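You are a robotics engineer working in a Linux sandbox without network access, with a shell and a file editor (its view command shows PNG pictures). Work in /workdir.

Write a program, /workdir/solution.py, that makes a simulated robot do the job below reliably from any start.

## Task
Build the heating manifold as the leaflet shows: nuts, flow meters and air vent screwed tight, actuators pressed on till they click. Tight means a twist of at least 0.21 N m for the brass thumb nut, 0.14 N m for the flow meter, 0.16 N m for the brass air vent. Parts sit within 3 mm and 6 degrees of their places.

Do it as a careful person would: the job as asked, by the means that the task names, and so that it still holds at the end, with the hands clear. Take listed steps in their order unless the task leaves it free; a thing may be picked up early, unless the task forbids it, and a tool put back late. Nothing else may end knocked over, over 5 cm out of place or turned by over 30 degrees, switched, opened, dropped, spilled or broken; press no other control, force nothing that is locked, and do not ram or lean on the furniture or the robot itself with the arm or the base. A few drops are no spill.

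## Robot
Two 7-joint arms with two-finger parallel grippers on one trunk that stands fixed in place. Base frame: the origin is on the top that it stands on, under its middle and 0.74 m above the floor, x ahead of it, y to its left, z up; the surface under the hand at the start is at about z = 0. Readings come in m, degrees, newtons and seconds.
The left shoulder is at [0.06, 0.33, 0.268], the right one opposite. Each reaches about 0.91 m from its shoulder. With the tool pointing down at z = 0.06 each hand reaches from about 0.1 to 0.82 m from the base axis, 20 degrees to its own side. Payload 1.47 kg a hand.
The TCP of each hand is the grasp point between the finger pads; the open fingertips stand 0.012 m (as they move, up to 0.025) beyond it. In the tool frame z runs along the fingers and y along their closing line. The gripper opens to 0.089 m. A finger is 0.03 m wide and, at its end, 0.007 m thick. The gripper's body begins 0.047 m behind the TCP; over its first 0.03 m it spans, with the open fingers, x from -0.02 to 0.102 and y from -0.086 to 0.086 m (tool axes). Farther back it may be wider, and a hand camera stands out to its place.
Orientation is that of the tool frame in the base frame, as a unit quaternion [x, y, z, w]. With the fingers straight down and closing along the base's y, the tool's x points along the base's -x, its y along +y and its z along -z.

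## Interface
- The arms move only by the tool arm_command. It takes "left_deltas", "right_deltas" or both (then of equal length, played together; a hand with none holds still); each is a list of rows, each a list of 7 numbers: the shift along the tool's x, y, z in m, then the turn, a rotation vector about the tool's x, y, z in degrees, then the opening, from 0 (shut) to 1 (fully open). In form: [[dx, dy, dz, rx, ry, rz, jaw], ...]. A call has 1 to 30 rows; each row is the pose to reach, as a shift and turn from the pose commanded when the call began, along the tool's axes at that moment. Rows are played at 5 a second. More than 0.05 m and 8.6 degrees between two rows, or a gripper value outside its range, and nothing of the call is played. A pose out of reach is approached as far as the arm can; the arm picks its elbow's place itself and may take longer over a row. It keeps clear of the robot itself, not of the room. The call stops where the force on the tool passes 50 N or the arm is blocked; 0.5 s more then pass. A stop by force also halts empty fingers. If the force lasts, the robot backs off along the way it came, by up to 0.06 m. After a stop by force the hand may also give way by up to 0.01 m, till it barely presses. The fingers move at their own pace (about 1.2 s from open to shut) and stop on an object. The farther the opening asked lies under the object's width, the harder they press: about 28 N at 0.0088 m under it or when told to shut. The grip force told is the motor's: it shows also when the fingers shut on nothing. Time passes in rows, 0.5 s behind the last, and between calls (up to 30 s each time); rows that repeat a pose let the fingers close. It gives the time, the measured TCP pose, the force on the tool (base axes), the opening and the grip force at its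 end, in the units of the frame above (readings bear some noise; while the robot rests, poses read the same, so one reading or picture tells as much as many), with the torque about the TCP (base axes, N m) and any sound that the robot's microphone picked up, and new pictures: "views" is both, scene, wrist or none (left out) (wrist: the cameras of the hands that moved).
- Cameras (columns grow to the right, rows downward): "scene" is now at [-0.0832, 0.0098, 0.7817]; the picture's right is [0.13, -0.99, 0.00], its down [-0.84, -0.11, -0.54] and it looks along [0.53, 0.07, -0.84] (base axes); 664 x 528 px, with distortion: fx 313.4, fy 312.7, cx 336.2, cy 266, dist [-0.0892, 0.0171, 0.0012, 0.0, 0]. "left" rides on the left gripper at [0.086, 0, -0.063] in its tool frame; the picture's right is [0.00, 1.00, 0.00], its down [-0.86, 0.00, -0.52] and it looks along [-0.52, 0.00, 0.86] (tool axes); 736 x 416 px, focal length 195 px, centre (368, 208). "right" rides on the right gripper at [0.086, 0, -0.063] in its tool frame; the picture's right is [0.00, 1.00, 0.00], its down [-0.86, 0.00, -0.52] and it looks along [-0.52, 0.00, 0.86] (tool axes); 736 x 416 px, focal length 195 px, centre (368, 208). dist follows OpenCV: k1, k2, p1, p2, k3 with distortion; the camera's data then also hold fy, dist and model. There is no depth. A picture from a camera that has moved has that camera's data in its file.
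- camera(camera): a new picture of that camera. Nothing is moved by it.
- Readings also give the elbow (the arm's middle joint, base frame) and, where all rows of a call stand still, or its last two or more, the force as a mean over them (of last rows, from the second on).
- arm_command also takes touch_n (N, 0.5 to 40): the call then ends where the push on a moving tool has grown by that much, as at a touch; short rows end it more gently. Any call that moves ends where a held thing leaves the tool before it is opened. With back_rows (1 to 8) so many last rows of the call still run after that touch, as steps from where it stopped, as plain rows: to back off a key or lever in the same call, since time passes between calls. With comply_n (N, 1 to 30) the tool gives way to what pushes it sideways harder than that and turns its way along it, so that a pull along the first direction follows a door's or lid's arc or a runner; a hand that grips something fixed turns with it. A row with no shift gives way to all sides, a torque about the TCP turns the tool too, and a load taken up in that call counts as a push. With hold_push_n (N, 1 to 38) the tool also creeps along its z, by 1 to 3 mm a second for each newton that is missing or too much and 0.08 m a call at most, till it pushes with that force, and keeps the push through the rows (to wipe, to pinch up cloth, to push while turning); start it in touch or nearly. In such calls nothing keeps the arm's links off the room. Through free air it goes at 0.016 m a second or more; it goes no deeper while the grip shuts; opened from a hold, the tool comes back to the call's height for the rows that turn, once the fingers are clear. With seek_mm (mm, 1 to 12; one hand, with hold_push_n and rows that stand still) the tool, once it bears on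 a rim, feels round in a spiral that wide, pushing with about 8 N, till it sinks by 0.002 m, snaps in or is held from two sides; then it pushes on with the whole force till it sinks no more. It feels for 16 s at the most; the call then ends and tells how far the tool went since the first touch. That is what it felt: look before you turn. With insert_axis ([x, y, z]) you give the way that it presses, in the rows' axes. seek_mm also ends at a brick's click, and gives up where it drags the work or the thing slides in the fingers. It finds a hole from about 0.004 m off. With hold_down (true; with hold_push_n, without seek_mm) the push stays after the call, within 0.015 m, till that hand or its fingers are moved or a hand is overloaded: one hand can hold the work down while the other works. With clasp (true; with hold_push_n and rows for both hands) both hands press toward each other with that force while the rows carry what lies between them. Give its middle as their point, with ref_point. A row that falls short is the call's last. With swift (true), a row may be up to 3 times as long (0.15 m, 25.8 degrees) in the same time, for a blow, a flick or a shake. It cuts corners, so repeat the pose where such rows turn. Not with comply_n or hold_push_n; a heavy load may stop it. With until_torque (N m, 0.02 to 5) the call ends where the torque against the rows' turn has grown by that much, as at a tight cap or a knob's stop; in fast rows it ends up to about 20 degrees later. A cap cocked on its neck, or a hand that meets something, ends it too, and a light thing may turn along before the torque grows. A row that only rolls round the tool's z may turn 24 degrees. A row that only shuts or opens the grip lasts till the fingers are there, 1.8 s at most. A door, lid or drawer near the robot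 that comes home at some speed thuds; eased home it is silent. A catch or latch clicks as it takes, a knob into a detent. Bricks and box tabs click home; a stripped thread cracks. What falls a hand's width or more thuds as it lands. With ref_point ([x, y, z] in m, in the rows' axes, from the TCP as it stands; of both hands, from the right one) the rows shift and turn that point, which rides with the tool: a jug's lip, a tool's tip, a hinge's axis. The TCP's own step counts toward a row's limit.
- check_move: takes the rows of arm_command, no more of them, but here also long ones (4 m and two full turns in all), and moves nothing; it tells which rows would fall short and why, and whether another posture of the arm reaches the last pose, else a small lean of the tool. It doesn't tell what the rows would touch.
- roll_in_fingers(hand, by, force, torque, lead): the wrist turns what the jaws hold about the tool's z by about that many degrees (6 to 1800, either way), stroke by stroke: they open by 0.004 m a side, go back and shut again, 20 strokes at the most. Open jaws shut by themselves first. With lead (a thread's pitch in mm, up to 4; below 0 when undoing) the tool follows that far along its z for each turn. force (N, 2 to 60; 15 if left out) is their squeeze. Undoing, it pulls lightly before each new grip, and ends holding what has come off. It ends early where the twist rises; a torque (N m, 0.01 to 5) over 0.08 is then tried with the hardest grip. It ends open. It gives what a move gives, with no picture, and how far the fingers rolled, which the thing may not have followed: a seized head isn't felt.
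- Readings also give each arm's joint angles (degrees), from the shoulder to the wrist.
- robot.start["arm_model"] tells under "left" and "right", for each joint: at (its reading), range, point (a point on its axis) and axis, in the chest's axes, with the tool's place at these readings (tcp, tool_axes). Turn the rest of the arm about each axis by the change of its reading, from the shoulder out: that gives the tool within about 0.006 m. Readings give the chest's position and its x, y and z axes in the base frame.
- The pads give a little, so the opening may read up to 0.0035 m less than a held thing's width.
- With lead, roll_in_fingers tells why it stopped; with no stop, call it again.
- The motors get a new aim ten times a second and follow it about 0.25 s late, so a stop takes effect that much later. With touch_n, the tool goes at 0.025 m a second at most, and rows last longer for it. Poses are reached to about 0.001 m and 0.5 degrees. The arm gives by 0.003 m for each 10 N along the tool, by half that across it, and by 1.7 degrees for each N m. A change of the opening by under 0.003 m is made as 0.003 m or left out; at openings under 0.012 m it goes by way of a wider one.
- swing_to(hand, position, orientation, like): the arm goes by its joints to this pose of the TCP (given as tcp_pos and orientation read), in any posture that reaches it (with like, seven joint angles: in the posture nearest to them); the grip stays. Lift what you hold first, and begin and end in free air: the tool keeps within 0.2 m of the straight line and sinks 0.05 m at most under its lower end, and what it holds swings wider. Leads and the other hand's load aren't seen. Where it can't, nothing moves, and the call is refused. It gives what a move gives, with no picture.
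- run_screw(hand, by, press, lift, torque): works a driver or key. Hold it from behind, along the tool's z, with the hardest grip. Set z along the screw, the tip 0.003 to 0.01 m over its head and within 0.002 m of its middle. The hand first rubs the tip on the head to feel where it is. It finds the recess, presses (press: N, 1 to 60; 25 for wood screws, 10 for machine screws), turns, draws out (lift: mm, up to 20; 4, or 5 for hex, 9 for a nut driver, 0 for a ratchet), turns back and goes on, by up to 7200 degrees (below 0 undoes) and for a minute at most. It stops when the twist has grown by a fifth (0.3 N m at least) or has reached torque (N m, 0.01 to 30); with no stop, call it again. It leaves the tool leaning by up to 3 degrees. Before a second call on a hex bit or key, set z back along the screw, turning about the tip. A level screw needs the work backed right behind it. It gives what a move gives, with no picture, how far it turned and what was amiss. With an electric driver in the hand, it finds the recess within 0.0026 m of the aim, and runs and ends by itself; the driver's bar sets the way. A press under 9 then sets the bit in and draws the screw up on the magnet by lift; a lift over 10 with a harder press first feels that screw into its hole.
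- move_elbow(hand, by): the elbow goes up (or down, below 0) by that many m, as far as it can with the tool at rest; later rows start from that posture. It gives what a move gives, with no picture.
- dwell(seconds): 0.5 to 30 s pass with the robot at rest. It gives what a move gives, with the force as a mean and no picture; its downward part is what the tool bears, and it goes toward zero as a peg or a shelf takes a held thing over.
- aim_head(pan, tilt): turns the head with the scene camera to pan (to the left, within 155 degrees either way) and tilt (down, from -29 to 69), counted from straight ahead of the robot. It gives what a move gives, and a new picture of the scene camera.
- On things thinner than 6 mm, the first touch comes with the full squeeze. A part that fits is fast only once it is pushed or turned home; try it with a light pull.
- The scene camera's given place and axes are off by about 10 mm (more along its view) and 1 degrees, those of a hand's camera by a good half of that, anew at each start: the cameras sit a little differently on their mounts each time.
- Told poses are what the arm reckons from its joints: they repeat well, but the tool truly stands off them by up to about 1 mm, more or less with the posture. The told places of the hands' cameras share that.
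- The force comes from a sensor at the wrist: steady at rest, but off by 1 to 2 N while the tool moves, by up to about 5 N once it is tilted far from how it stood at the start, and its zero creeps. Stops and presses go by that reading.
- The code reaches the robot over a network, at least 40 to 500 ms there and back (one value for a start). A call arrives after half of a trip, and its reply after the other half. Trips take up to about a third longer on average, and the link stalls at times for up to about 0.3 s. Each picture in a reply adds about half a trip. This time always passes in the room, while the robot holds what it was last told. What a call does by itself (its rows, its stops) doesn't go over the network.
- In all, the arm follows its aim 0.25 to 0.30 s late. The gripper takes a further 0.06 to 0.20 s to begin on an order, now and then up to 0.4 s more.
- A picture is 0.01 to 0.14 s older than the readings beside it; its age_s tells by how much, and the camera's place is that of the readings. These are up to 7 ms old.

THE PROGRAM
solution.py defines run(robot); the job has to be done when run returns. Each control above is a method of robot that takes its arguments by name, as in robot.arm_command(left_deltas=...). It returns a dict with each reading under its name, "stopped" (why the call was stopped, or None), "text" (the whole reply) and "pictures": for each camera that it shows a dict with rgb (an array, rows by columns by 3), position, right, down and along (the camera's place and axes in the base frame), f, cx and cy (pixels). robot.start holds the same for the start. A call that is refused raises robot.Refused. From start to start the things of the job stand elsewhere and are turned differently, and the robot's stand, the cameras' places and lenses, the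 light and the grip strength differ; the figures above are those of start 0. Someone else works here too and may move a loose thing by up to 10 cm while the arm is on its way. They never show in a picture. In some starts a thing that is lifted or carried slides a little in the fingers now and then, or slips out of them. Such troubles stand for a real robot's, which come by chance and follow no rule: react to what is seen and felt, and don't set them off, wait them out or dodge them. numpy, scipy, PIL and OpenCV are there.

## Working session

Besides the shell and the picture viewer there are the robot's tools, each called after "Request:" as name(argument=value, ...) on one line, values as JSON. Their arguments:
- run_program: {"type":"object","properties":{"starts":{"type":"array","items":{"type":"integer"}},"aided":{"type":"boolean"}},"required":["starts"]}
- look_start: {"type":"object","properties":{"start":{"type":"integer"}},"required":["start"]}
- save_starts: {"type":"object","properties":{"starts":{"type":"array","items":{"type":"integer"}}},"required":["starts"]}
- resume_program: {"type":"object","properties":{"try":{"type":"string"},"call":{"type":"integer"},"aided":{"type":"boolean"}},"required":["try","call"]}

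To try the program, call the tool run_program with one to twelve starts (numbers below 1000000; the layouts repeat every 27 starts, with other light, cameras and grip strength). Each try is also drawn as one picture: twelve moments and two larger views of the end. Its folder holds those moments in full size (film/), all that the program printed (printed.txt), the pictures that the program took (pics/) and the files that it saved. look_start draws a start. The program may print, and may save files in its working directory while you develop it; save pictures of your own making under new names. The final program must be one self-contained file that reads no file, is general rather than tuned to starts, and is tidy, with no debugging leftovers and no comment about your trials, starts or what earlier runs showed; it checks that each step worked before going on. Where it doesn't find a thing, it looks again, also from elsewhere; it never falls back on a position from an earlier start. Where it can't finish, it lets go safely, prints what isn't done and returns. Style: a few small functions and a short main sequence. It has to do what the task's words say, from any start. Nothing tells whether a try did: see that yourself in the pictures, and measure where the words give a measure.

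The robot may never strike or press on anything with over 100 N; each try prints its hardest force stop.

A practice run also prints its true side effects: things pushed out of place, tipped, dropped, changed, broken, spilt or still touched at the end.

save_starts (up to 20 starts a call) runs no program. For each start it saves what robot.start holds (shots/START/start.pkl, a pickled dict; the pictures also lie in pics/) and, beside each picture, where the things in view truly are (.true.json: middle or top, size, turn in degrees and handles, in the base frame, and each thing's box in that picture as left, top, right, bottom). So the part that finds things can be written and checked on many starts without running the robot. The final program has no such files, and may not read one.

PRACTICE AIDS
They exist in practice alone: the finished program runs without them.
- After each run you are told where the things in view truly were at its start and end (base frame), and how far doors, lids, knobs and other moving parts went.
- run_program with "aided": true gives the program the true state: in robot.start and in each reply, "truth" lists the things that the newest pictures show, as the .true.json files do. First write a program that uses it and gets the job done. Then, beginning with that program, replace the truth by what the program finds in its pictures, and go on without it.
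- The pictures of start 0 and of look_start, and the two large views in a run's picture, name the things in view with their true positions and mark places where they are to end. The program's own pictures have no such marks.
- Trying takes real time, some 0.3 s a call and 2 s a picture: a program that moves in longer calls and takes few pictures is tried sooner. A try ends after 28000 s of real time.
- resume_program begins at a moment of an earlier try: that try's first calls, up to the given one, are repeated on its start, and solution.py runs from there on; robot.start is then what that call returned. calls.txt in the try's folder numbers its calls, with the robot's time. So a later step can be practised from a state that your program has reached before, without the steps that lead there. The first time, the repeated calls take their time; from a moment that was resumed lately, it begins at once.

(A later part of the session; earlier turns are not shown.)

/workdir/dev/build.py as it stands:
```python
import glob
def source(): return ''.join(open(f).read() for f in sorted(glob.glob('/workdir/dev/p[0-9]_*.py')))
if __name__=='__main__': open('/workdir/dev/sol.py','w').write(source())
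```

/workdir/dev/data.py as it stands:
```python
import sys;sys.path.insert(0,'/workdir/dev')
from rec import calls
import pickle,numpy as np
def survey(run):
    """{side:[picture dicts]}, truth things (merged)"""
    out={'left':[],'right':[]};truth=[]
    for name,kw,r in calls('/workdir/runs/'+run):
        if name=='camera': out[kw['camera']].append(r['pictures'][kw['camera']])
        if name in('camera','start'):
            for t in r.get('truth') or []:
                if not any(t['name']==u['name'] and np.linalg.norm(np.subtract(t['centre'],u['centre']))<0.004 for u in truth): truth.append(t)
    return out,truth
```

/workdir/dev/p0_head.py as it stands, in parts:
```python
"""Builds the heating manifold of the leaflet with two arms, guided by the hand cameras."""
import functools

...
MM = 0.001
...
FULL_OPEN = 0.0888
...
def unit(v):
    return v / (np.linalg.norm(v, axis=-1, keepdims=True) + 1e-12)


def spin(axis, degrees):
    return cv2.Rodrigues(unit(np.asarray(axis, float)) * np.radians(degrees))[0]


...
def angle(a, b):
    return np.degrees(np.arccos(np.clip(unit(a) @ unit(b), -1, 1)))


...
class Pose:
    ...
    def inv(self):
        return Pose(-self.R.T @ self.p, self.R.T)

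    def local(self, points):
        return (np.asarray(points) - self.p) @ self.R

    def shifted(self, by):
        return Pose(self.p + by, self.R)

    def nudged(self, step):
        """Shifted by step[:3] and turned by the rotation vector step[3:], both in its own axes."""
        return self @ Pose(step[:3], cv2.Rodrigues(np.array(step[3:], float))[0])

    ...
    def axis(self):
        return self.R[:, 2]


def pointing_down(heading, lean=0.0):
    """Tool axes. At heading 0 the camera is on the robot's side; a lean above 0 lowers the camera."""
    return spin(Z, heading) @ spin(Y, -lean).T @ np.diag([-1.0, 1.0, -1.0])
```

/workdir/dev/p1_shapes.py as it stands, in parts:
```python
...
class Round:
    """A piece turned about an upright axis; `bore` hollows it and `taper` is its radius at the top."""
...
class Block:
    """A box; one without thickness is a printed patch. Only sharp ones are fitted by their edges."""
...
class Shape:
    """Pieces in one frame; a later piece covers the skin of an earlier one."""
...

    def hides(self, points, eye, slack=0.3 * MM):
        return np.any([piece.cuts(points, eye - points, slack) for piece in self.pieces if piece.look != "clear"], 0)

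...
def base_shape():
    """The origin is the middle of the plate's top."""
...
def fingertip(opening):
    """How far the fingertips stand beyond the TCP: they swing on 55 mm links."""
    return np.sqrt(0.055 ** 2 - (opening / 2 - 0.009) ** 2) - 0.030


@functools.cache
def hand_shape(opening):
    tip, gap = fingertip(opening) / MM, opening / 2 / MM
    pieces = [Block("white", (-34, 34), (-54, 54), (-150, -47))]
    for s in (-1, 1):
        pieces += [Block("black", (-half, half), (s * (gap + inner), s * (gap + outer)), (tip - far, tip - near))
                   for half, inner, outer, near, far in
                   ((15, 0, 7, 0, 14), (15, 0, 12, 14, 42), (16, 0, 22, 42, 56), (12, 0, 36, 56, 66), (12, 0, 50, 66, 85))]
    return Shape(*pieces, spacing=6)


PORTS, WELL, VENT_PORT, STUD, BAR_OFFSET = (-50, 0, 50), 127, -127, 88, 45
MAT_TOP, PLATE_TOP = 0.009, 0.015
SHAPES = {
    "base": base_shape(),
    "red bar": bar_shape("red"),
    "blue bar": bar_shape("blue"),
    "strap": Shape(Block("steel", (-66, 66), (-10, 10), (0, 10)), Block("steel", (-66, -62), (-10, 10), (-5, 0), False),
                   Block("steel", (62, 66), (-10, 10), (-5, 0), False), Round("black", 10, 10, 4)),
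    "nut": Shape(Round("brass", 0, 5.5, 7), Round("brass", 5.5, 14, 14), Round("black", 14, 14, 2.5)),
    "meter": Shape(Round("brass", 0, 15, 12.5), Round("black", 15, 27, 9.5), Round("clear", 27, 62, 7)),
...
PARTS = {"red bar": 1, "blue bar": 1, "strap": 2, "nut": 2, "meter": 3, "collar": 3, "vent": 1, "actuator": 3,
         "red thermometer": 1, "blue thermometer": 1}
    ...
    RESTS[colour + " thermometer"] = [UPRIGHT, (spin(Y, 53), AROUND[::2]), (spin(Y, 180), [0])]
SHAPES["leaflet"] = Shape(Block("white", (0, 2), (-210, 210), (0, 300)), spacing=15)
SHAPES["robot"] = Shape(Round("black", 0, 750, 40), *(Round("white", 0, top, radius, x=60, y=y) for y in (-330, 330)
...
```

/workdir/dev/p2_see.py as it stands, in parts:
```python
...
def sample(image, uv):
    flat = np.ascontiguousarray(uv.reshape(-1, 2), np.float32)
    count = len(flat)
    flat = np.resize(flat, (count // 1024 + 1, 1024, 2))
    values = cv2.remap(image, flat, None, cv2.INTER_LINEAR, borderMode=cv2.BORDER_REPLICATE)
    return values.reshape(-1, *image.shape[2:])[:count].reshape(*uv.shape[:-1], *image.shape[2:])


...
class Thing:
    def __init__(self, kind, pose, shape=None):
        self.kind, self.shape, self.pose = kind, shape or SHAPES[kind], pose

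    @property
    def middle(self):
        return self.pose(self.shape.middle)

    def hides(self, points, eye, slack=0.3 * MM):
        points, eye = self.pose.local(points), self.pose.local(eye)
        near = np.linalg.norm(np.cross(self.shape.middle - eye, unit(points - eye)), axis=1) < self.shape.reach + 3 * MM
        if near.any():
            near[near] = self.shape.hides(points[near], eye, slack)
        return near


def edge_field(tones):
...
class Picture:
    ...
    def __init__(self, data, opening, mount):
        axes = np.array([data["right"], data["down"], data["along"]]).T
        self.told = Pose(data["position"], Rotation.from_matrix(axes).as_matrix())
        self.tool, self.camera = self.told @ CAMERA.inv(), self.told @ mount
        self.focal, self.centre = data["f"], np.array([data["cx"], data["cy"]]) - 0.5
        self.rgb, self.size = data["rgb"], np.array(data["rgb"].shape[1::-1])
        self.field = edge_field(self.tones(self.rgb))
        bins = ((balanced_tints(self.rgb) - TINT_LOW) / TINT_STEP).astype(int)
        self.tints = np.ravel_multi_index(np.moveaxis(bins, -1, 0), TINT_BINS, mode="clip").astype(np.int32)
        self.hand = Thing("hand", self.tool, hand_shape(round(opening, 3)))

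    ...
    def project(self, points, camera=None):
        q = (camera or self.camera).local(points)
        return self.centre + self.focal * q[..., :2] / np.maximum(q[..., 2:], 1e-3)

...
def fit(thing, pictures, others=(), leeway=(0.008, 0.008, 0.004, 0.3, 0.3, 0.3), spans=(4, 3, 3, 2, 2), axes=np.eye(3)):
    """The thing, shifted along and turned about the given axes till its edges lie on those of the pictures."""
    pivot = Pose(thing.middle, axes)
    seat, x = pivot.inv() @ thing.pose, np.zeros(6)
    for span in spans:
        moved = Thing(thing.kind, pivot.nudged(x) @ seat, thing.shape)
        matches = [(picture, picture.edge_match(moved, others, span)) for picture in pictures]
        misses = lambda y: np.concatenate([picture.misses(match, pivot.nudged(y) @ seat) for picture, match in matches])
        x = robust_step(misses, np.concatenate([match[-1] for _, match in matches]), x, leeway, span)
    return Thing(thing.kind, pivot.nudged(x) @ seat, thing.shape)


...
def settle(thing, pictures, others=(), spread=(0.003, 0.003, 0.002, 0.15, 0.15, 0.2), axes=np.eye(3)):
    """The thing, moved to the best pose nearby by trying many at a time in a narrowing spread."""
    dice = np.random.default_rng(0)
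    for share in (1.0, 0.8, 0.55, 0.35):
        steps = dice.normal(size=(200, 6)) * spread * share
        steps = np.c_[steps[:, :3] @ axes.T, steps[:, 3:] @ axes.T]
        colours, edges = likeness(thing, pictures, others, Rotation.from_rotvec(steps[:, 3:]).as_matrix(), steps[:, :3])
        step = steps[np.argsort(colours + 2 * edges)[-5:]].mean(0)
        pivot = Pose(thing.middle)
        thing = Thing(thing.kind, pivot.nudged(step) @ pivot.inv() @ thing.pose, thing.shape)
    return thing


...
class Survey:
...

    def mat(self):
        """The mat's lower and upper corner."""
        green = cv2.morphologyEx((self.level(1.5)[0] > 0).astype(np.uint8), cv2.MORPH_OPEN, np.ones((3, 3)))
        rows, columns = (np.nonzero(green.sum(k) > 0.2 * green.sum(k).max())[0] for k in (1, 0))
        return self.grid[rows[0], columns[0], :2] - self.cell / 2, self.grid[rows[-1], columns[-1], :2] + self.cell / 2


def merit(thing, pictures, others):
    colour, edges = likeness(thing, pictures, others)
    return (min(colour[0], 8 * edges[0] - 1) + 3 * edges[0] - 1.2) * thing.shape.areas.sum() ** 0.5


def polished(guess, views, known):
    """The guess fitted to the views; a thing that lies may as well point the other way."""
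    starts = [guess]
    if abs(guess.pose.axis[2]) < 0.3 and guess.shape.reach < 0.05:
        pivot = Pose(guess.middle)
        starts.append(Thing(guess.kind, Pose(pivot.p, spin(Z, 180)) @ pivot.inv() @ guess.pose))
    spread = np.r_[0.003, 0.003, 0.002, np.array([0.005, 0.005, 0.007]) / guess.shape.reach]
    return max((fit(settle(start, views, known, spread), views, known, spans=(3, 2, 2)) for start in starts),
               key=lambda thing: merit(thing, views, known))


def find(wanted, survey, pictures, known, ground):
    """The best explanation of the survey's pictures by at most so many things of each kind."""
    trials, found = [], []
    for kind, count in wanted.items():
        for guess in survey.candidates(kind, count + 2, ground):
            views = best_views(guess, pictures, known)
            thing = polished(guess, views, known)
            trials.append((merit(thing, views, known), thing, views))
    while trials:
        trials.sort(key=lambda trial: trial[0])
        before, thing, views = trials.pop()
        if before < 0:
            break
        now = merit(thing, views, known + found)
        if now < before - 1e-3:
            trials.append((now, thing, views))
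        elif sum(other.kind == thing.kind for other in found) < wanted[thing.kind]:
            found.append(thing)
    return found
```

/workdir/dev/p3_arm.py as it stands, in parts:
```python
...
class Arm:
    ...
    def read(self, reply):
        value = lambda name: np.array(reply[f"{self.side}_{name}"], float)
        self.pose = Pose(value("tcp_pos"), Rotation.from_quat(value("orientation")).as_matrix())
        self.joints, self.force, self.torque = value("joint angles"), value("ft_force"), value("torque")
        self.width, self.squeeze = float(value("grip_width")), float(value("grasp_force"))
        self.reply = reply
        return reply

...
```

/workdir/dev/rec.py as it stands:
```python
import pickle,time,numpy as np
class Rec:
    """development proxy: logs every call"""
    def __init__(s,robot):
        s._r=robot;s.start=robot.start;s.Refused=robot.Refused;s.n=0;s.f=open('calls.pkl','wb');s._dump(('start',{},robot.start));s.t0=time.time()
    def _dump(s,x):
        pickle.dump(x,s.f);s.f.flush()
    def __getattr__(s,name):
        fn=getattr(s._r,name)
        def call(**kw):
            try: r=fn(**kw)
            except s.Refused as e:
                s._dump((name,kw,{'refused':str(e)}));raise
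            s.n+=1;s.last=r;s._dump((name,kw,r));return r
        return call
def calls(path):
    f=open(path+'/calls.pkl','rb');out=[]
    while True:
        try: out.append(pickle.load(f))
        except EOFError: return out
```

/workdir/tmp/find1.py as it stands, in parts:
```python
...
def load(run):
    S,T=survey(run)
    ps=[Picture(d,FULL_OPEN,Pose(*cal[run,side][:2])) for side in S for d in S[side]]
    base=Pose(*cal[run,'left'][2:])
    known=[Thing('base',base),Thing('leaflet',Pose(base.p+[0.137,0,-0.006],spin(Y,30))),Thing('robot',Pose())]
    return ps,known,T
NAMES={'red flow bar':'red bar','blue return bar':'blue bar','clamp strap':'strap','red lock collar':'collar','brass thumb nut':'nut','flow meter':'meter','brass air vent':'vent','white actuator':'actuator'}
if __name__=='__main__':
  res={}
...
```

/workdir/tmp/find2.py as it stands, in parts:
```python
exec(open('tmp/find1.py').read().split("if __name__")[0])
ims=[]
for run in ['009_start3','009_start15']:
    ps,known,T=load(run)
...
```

View /workdir/tmp/a.png

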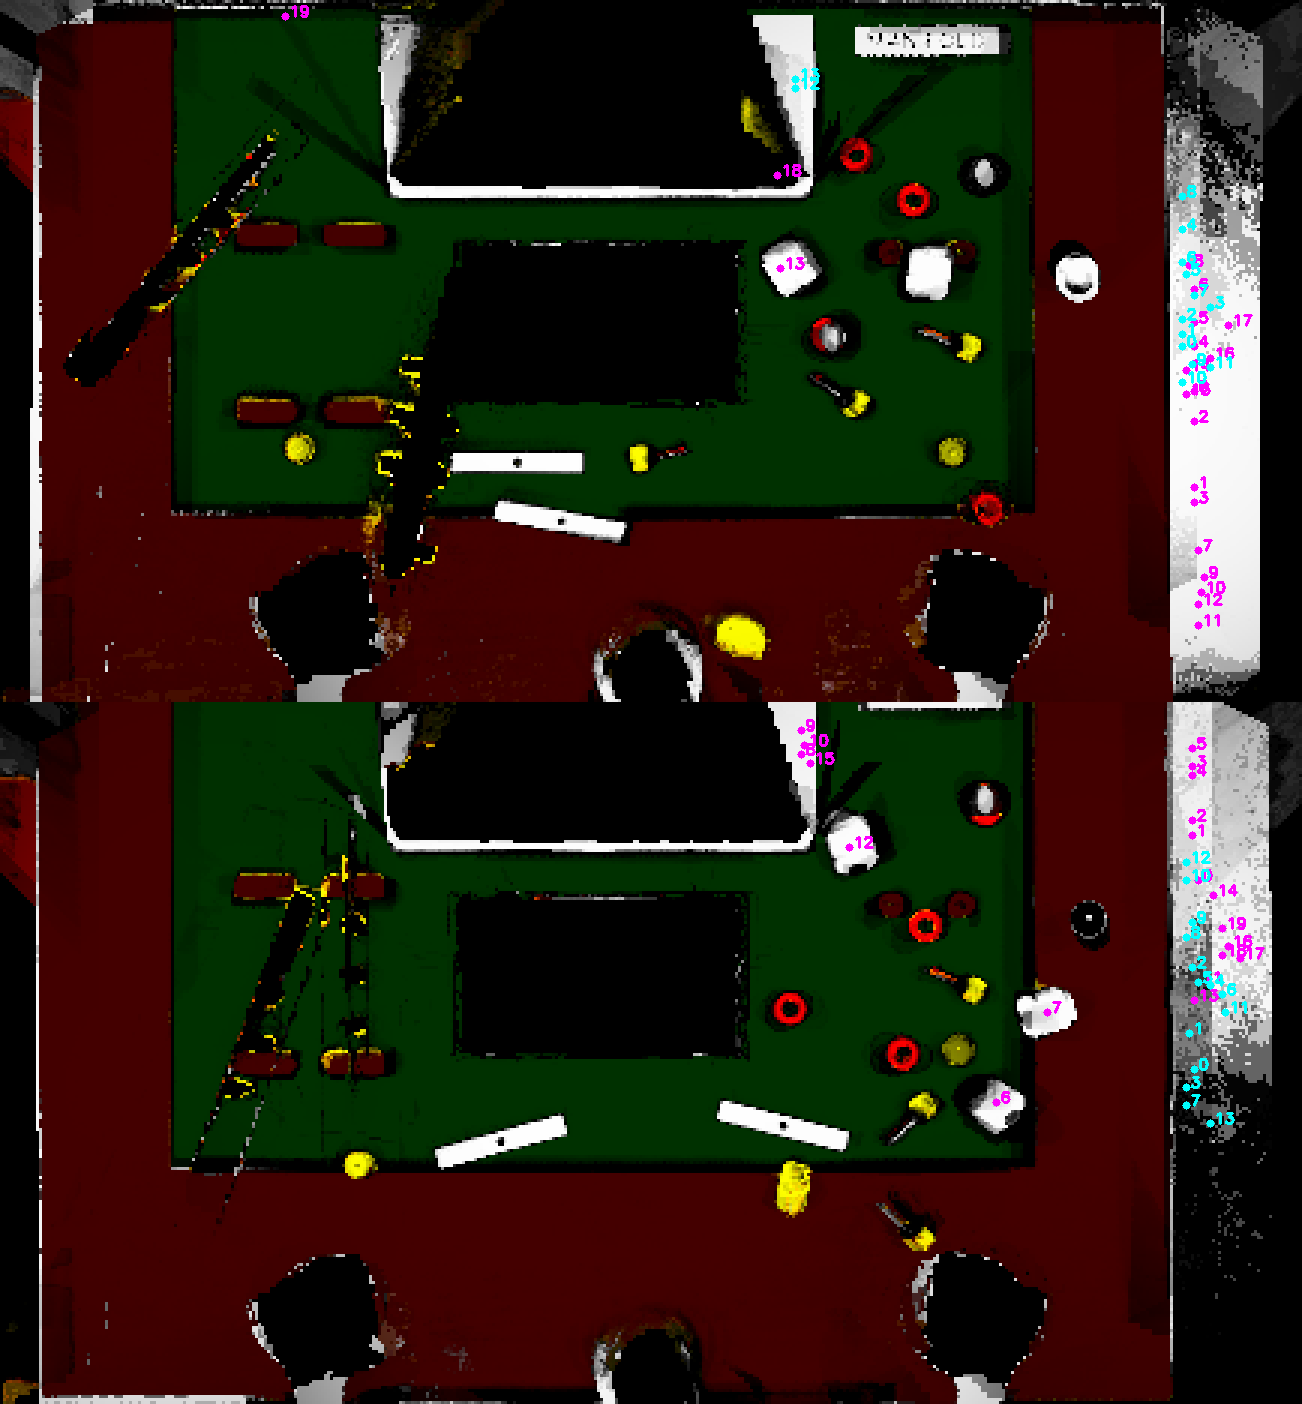

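```bash
cd /workdir; python - <<'E'
import sys;sys.path.insert(0,'dev')
from rec import calls
c=calls('runs/009_start3')
print(c[1][2]['text'][:1500]);print('---')
import re
print(open('runs/008_start0/printed.txt').read()[-2600:])
E
cat > tmp/bench.py <<'E'
exec(open('tmp/find1.py').read().split("if __name__")[0])
ps,known,T=load('009_start3');b=known[0].pose.p
def ortho(c,z,w,h,res=0.0005):
    gx,gy=np.meshgrid(np.arange(h/2,-h/2,-res),np.arange(w/2,-w/2,-res),indexing='ij')
    P=np.stack([gx+b[0]+c[0],gy+b[1]+c[1],0*gx+z],-1)
    o=sorted(ps,key=lambda p:np.linalg.norm(p.camera.p[:2]-b[:2]-c)+9*(p.project(P[len(P)//2,len(P[0])//2])[1]>230))[:2]
    im=np.mean([sample(p.rgb,p.project(P)) for p in o],0).astype('u1')[:,:,::-1].copy()
    for k in range(-40,41):
        if k%2==0:
            cv2.putText(im,str(k*10),(int((w/2-(k*.01-c[1]))/res)-12,12),0,.35,(0,255,255),1);cv2.putText(im,str(k*10),(0,int((h/2-(k*.01-c[0]))/res)+4),0,.35,(0,255,255),1)
            im[14:22,int((w/2-(k*.01-c[1]))/res):][:,:1]=255 if 0<=(w/2-(k*.01-c[1]))<w else 0
    return im
cv2.imwrite('tmp/a.png',np.hstack([ortho(np.array([0,.29]),.035,.2,.26),ortho(np.array([0,-.31]),.039,.2,.26),ortho(np.array([.15,-.26]),.009,.25,.26)]))
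E
python tmp/bench.py
```

```text
time: 1.4
left_tcp_pos: [0.3557, 0.0303, 0.1969]
left_orientation: [0.0, 1.0, 0.001, 0.0]
left_ft_force: [0.4, 0.1, -0.5]
left_torque: [-0.02, 0.07, 0.0]
left_grip_width: 0.0888
left_grasp_force: 0.1
left_joint angles: [32.4, -7.3, 12.6, 130.1, 1.8, 57.1, -136.1]
left_elbow: [0.0651, 0.3131, 0.565]
right_tcp_pos: [0.5496, -0.3301, 0.2307]
right_orientation: [0.001, 1.0, 0.0, 0.0]
right_ft_force: [0.0, 0.0, 0.1]
right_torque: [0.0, 0.01, 0.0]
right_grip_width: 0.0888
right_grasp_force: 0.1
right_joint angles: [105.2, -44.2, -84.6, 108.9, -44.8, 80.2, -147.6]
right_elbow: [0.1631, -0.5102, 0.482]
left joints allow a turn about the tool's z of: [40.0, -310.0]
chest position: [-0.0, -0.0001, 0.2678]
chest axes: [[1.0, 0.0, 0.0], [0.0, 1.0, 0.0], [0.0, 0.0, 1.0]]
head pan, tilt: [8.0, 64.5]
---
 0.0, -0.2, 0.2), (0.3, 0.0, -0.2, 0.2), (0.6, 0.0, -0.2, 0.2), (0.9, 1.3, -0.2, -0.1), (1.2, 1.2, -0.2, -0.1), (1.5, 1.2, -0.2, -0.1), (1.8, 2.0, 0.1, -0.3), (1.5, 1.9, 0.1, -0.3), (1.2, 0.9, 0.1, -0.1), (0.9, 1.0, 0.0, -0.1), (0.6, 1.0, 0.0, -0.1), (0.3, -0.2, -0.1, -0.2), (0.0, -0.1, -0.1, -0.2), (-0.3, -0.1, -0.1, -0.2), (-0.6, -0.1, -0.1, -0.2), (-0.9, -1.1, -0.3, -0.4), (-1.2, -1.0, -0.3, -0.3), (-1.5, -1.0, -0.3, -0.3)]
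   err [ 0.8 -0.1 -0.2] [0.02 0.11 0.07]
   err [-0.3  0.1  0. ] [0.02 0.11 0.07]
   err [-0.4  0.  -0.1] [ 0.04 -0.36 -0.04]
gripped t 172.4 p [0.2452, -0.0552, 0.0369] F [0.0, 0.1, -0.3] T [-0.01, 0.0, 0.0] w 0.02 28.1 | []
   err [-0.2 -0.2 -0.2] [-0.11  0.   -0.  ]
   err [ 0.9 -0.2  0.1] [-0.11  0.   -0.  ]
   err [-0.6  0.6  0.2] [-0.11  0.   -0.  ]
placed t 185.0 p [0.4084, -0.0372, 0.1053] F [0.0, -0.4, 0.2] T [0.05, 0.06, 0.01] w 0.02 27.9 | ['stopped in row 13 (right hand): the force on the tool changed by as much as was asked']
   TRUE clamp strap [0.199, 0.256, 0.012] -159.0 4
   TRUE clamp strap [0.408, -0.038, 0.08] 90.0 0
gripped t 198.7 p [0.2087, -0.1984, 0.0375] F [0.2, -0.2, -0.3] T [0.01, 0.01, 0.0] w 0.0276 27.9 | []
   err [-0.1  0.2  0.3] [-0.11  0.11  0.11]
   err [ 0.9 -1.  -0.4] [-0.11 -0.46 -0.46]
   err [-0.6  0.   0.9] [0.46 0.23 0.11]
placed t 210.2 p [0.408, -0.038, 0.1213] F [-0.4, 0.2, 0.5] T [0.02, 0.0, 0.01] w 0.0276 27.9 | ['stopped in row 9 (right hand): the force on the tool changed by as much as was asked']
   TRUE brass thumb nut [0.195, 0.089, 0.009] -163.0 16
   TRUE brass thumb nut [0.408, -0.038, 0.1] -128.0 0
roll t 230.2 p [0.4077, -0.0381, 0.1201] F [-0.1, -0.3, -0.2] T [0.04, -0.01, 0.01] w 0.0416 0.1 | ['fingers rolled: 360.0', 'strokes: 3']
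   TRUE brass thumb nut [0.195, 0.089, 0.009] -163.0 16
   TRUE brass thumb nut [0.408, -0.038, 0.099] -129.0 0
roll t 260.9 p [0.4071, -0.0384, 0.1192] F [0.0, -0.4, -0.1] T [0.06, 0.01, 0.01] w 0.0416 0.1 | ['fingers rolled: 360.0', 'strokes: 4']
   TRUE brass thumb nut [0.195, 0.089, 0.009] -163.0 16
   TRUE brass thumb nut [0.408, -0.038, 0.098] -118.0 0
roll t 290.5 p [0.4075, -0.0379, 0.1178] F [0.0, -0.2, -0.1] T [0.03, 0.01, 0.01] w 0.0416 0.2 | ['fingers rolled: 360.0', 'strokes: 4']
   TRUE brass thumb nut [0.195, 0.089, 0.009] -163.0 16
   TRUE brass thumb nut [0.408, -0.038, 0.097] -119.0 0
roll t 320.3 p [0.4069, -0.038, 0.1158] F [0.0, -0.2, -0.1] T [0.04, 0.01, 0.01] w 0.0416 0.1 | ['fingers rolled: 360.0', 'strokes: 4']
   TRUE brass thumb nut [0.195, 0.089, 0.009] -163.0 15
   TRUE brass thumb nut [0.408, -0.038, 0.096] -122.0 0
```

View /workdir/tmp/a.png

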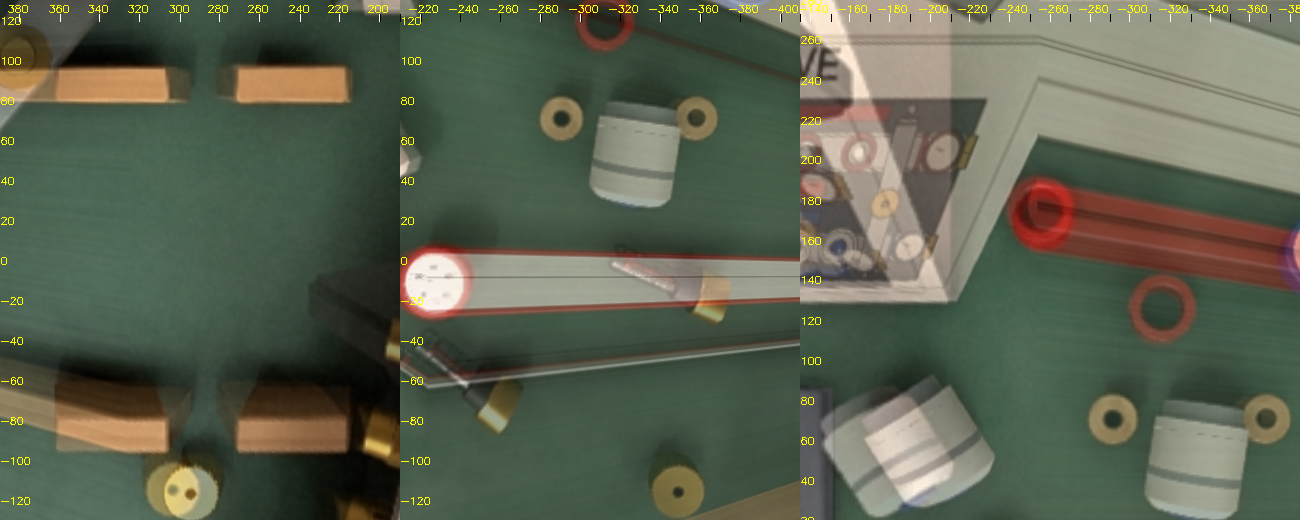

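```bash
cd /workdir
python - <<'E'
s=open('dev/p1_shapes.py').read()
a=s.index('@functools.cache');b=s.index('PORTS, WELL')
s=s[:a]+'''@functools.cache
def hand_shape(width, opening):
    """The hand with its camera, and the room that its fingers sweep between the two openings."""
    tip, inner, outer = fingertip(width) / MM, width / 2 / MM, opening / 2 / MM
    pieces = [Block("white", (-34, 34), (-54, 54), (-100, -47)), Round("white", -240, -100, 45)]
    for s in (-1, 1):
        pieces += [Block("black", (-half, half), (s * inner, s * (outer + thick)), (tip - far, tip - near))
                   for half, thick, near, far in ((15, 7, 0, 14), (15, 12, 14, 42), (16, 22, 42, 56), (12, 36, 56, 66), (12, 50, 66, 85))]
    return Shape(*pieces, Block("clear", (34, 102), (-30, 30), (-90, -47)), spacing=6)


def fixtures_shape():
    """What is fixed to the bench around the base: rests for the bars, pegs for the thermometers, and a label."""
    rests = [Block("wood", (x - 8, x + 8), (y - 28, y + 28), (-6, 20)) for x in (-88, 88) for y in (244, 334)]
    pegs = [Round("wood", -6, 20, 11, x=70, y=y) for y in (-292, -362)]
    return Shape(*rests, *pegs, Block("white", (265, 305), (-410, -245), (-7, -5)))


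'''+s[b:]
a=s.index('SHAPES["leaflet"]')
s=s[:a]
s=s.replace('''    "base": base_shape(),
''','''    "base": base_shape(),
    "fixtures": fixtures_shape(),
    "leaflet": Shape(Block("white", (0, 150), (-214, 214), (-10, 305)), spacing=8),
    "robot": Shape(Round("black", 0, 400, 32), Round("black", 0, 12, 55), *(Round("white", 0, top, radius, x=60, y=y)
                   for y in (-330, 330) for top, radius in ((12, 66), (330, 50))), spacing=8),
''')
open('dev/p1_shapes.py','w').write(s)
s=open('dev/p2_see.py').read()
s=s.replace("hand_shape(round(opening, 3))","hand_shape(round(opening, 3), round(opening, 3))")
a=s.index('    def mat(self)');b=s.index('def merit(')
s=s[:a].rstrip()+'\n\n\n'+s[b:]
s=s.replace('''        now = merit(thing, views, known + found)
''','''        if any(other.distance(thing.middle) < 0 for other in known + found):
            continue
        now = merit(thing, views, known + found)
''')
s=s.replace('''    def hides(self, points, eye, slack=0.3 * MM):
        points, eye = self.pose''','''    @property
    def corners(self):
        return self.pose(self.shape.corners)

    def distance(self, points):
        return self.shape.distance(self.pose.local(points))

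    def at(self, pose):
        return Thing(self.kind, pose, self.shape)

    def hides(self, points, eye, slack=0.3 * MM):
        points, eye = self.pose''')
s=s.replace("Thing(thing.kind, pivot.nudged(x) @ seat, thing.shape)","thing.at(pivot.nudged(x) @ seat)").replace("Thing(thing.kind, pivot.nudged(step) @ pivot.inv() @ thing.pose, thing.shape)","thing.at(pivot.nudged(step) @ pivot.inv() @ thing.pose)")
s=s.replace("Thing(guess.kind, Pose(pivot.p, spin(Z, 180)) @ pivot.inv() @ guess.pose)","guess.at(Pose(pivot.p, spin(Z, 180)) @ pivot.inv() @ guess.pose)")
open('dev/p2_see.py','w').write(s)
E
cat > dev/p4_plan.py <<'E'


# ---------------------------------------------------------------- grasps

# Where round parts can be held: the height on their axis, their width there, how far the fingertips may pass
# that place, and the least and greatest slant of the tool (0 is from the part's top, 90 from its side).
HOLDS = {
    "nut": [(9.7, 28, (5, 3, 1), 0, 180)],
    "collar": [(6.5, 30.6, (4.5, 2.5, 0.5), 0, 180)],
    "meter": [(21, 19, (4,), 0, 25), (0, 25, (9, 7, 5), 60, 120), (7, 25, (9, 7, 5), 25, 180)],
    "vent": [(39, 30, (8,), 0, 25), (12, 30, (12, 9, 6), 60, 120), (28, 30, (12, 9, 6), 25, 180)],
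    "actuator": [(38, 42, (9,), 0, 25), (10, 42, (14, 10, 6), 60, 120), (22, 42, (14, 10, 6), 25, 180), (38, 42, (14, 8), 60, 120)],
    "red thermometer": [(26, 36, (6, 4, 2), 0, 180), (6, 7, (7,), 150, 180)],
}
HOLDS["blue thermometer"] = HOLDS["red thermometer"]
STEEPEST = {"meter": 25, "vent": 25, "actuator": 25, "nut": 40, "collar": 40, "red thermometer": 56, "blue thermometer": 56}
DOWN = pointing_down(0)


class Grasp:
    """The tool's pose in a part's frame. `fits` says that the part can be mounted from it, `cost` how awkward it is."""

    def __init__(self, point, R, width, bite, fits, cost):
        self.pose = Pose(np.array(point) * MM - R[:, 2] * (fingertip(width * MM) - bite * MM), R)
        self.width, self.fits, self.cost = width * MM, fits, cost


def grasps(kind, up):
    """The ways to hold a part; `up` is the room's upward direction in the part's frame."""
    if kind not in HOLDS:
        yield from beam_grasps(kind)
        return
    lean, facing = angle(up, Z), np.degrees(np.arctan2(up[1], up[0]))
    slants = {0, 180} | {round(lean) + more for more in (-40, -25, -12, 0, 12, 25, 40)}
    for rank, (height, width, bites, least, most) in enumerate(HOLDS[kind]):
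        for slant, roll, flip in itertools.product(slants, range(0, 360, 15), (0, 180)):
            if least <= slant <= most and not (flip and slant in (0, 180)):
                R, fits = spin(Z, facing + roll) @ spin(Y, slant) @ DOWN @ spin(Z, flip), slant <= STEEPEST[kind] and rank == 0
                for shallow, bite in enumerate(bites):
                    yield Grasp([0, 0, height], R, width, bite, fits, 8 * shallow + (1.3 * slant if fits else 50 + 25 * rank + flip / 9))


def beam_grasps(kind):
    if kind == "strap":
        holds = [(x, 5, roll, 20, bite) for x in (0, -15, 15, -30, 30, -45, 45) for roll in (0, 180) for bite in (5.5, 3.5, 1.5)]
        holds += [(x, 5, roll, 10, 7) for x in (-30, 30) for roll in (-90, 90)]
    else:
        holds = [(x, 0, 0, 32, bite) for x in (0, -15, 15, -30, 30, -45, 45) for bite in (10, 2)]
        holds += [(x, -3.5, roll, 69, bite) for x in (0, -25, 25) for roll in (-90, 90) for bite in (10, 6)]
    for (x, z, roll, width, bite), slant, flip in itertools.product(holds, (0, -15, 15), (0, 180)):
        R = spin(X, roll) @ spin(Y, slant) @ DOWN @ spin(Z, flip)
        yield Grasp([x, 0, z], R, width, bite, roll == 0, 0.7 * abs(x) + abs(slant) - 2 * bite + 60 * bool(roll))


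def hand_for(tool, width, spare):
    return Thing("hand", tool, hand_shape(round(width, 3), round(min(width + spare, FULL_OPEN), 3)))


def gap_between(mover, points):
    """How near the points come to the moving thing, up to 20 mm."""
    points = points[np.linalg.norm(points - mover.middle, axis=1) < mover.shape.reach + 20 * MM]
    return mover.distance(points).min(initial=20 * MM)


class Bench:
    """What is known of the bench: the base, the fixed things around it, and the parts, loose or mounted."""

    def __init__(self, base):
        self.base, self.loose, self.mounted = base, [], []
        self.fixed = [Thing("base", base), Thing("fixtures", base), Thing("robot", Pose()),
                      Thing("leaflet", base @ Pose([0.127, 0, -0.006], spin(Y, 30)))]
        self.low, self.high = np.array([-0.02, base.p[1] - 0.555]), base.p[:2] + [0.27, 0.555]

    def ground(self, points):
        x, y, _ = np.moveaxis(self.base.local(points), -1, 0)
        on_plate, on_mat = (np.abs(x) < 0.085) & (np.abs(y) < 0.15), (x > -0.2) & (np.abs(y) < 0.43)
        return np.where(on_plate, PLATE_TOP, MAT_TOP * on_mat)

    def others(self, *but):
        return [thing for thing in self.fixed + self.mounted + self.loose if thing not in but]

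    def obstacles(self, near, reach, *but):
        points = np.vstack([thing.corners for thing in self.others(*but)])
        return points[np.linalg.norm((points - near)[:, :2], axis=1) < reach]

    def headroom(self, thing):
        corners = thing.corners
        return (corners[:, 2] - self.ground(corners)).min()

    def missing(self):
        counts = {kind: count - sum(thing.kind == kind for thing in self.loose + self.mounted) for kind, count in PARTS.items()}
        return {kind: count for kind, count in counts.items() if count > 0}


def cheapest(options, surcharge):
    """Yields the (cost, ...) options in the order of their cost plus surcharge, which is worked out only when needed."""
    queue = [(option[0], k, False) for k, option in enumerate(options)]
    heapq.heapify(queue)
    while queue:
        cost, k, final = heapq.heappop(queue)
        if final:
            yield (cost, *options[k][1:])
        elif (extra := surcharge(*options[k][1:])) is not None:
            heapq.heappush(queue, (cost + extra, k, True))


def crowding(gap):
    """The cost of passing this near to something; None where it would be pushed hard."""
    return None if gap < -1.5 * MM else 2.2 * max(0.0, 6 - gap / MM) ** 2


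def plan_pick(bench, thing, arms):
    """The best (cost, arm, grasp, spare opening) to take a loose thing with, or None."""
    points, options = bench.obstacles(thing.middle, 0.25, thing), []
    for grasp in grasps(thing.kind, thing.pose.R[2]):
        tool = thing.pose @ grasp.pose
        tilt = angle(tool.axis, -Z)
        if tilt < 46:
            options += [(grasp.cost + tilt + extra, grasp, spare) for spare, extra in ((0.016, 0), (0.009, 12))]

    def awkwardness(grasp, spare):
        hand = hand_for(thing.pose @ grasp.pose, grasp.width, spare)
        return crowding(gap_between(hand, points)) if bench.headroom(hand) > 1.4 * MM else None

    ranked = itertools.islice(cheapest(options, awkwardness), 80)
    choices = [(cost + arm.effort(thing.pose @ grasp.pose), arm, grasp, spare) for cost, grasp, spare in ranked for arm in arms
               if arm.sign * thing.middle[1] > -0.2]
    reachable = lambda arm, grasp, _: 0 if arm.reaches(thing.pose @ grasp.pose, 0.07) else None
    return next(cheapest(choices, reachable), None)


def plan_placing(bench, arm, seat, turns, spare, *but):
    """The best pose for the held thing at the seat, among those turned by the given angles about its axis."""
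    points, options = bench.obstacles(seat.p, 0.25, *but), []
    for turn in turns:
        goal = seat @ Pose(R=spin(Z, turn))
        options.append((arm.effort(goal @ arm.held.pose.inv()), goal))

    def awkwardness(goal):
        hand = hand_for(goal @ arm.held.pose.inv(), arm.width, spare)
        cost = crowding(gap_between(hand, points))
        return cost if cost is not None and bench.headroom(hand) > MM and arm.reaches(hand.pose, 0.05) else None

    return next(cheapest(options, awkwardness), (None, None))[1]


def plan_handover(bench, giver, taker):
    """The taker's grasp, and the part's pose in the air where both hands can meet; None if there is no way."""
    part, giving = giver.held, hand_for(giver.held.pose.inv(), giver.width, 0.012)
    points = giving.corners

    def awkwardness(grasp):
        return crowding(gap_between(hand_for(grasp.pose, grasp.width, 0.014), points) + 2 * MM)

    options = [(grasp.cost + 20 * abs(grasp.pose.R[:, 1] @ giving.pose.R[:, 1]), grasp)
               for grasp in grasps(part.kind, -giving.pose.axis) if grasp.fits]
    for _, grasp in itertools.islice(cheapest(options, awkwardness), 6):
        between = unit(grasp.pose.axis - giving.pose.axis)
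        below = grasp.pose.axis + giving.pose.axis
        below = unit(below if np.linalg.norm(below) > 0.3 else np.cross(between, giving.pose.R[:, 1]))
        axes = np.array([np.cross(between, below), between, below])
        for roll, x in itertools.product((0, -15, 15, -30, 30, 180), (0.27, 0.33, 0.40)):
            R = spin(Y, roll) @ np.diag([-giver.sign, giver.sign, -1.0]) @ axes
            pose = Pose([x, 0, 0.12] - R @ (grasp.pose.p + giving.pose.p) / 2, R)
            movers = [part.at(pose), giving.at(pose @ giving.pose), hand_for(pose @ grasp.pose, grasp.width, 0.014)]
            pose = pose.shifted(Z * max(lift_needed(bench, mover) for mover in movers))
            if giver.reaches(pose @ giving.pose, 0.05) and taker.reaches(pose @ grasp.pose, 0.07):
                return grasp, pose
    return None


def lift_needed(bench, mover, *but):
    """How far the thing has to rise to stand well clear over everything beneath it."""
    corners = mover.corners
    points = bench.obstacles(mover.middle, mover.shape.reach + 0.02, bench.fixed[2], *but)
    cells = lambda p: (np.floor(p[:, :2] / 0.015) @ [1000, 1]).astype(int) + 100000
    tops = np.full(200000, PLATE_TOP)
    for offset in (dx + dy for dx in (-1000, 0, 1000) for dy in (-1, 0, 1)):
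        np.maximum.at(tops, cells(points) + offset, points[:, 2])
    return max(0.0, (tops[cells(corners)] + 0.02 - corners[:, 2]).max())
E
sed -i 's/^import functools$/import functools\nimport heapq\nimport itertools/' dev/p0_head.py
```

```text
(no output)
```

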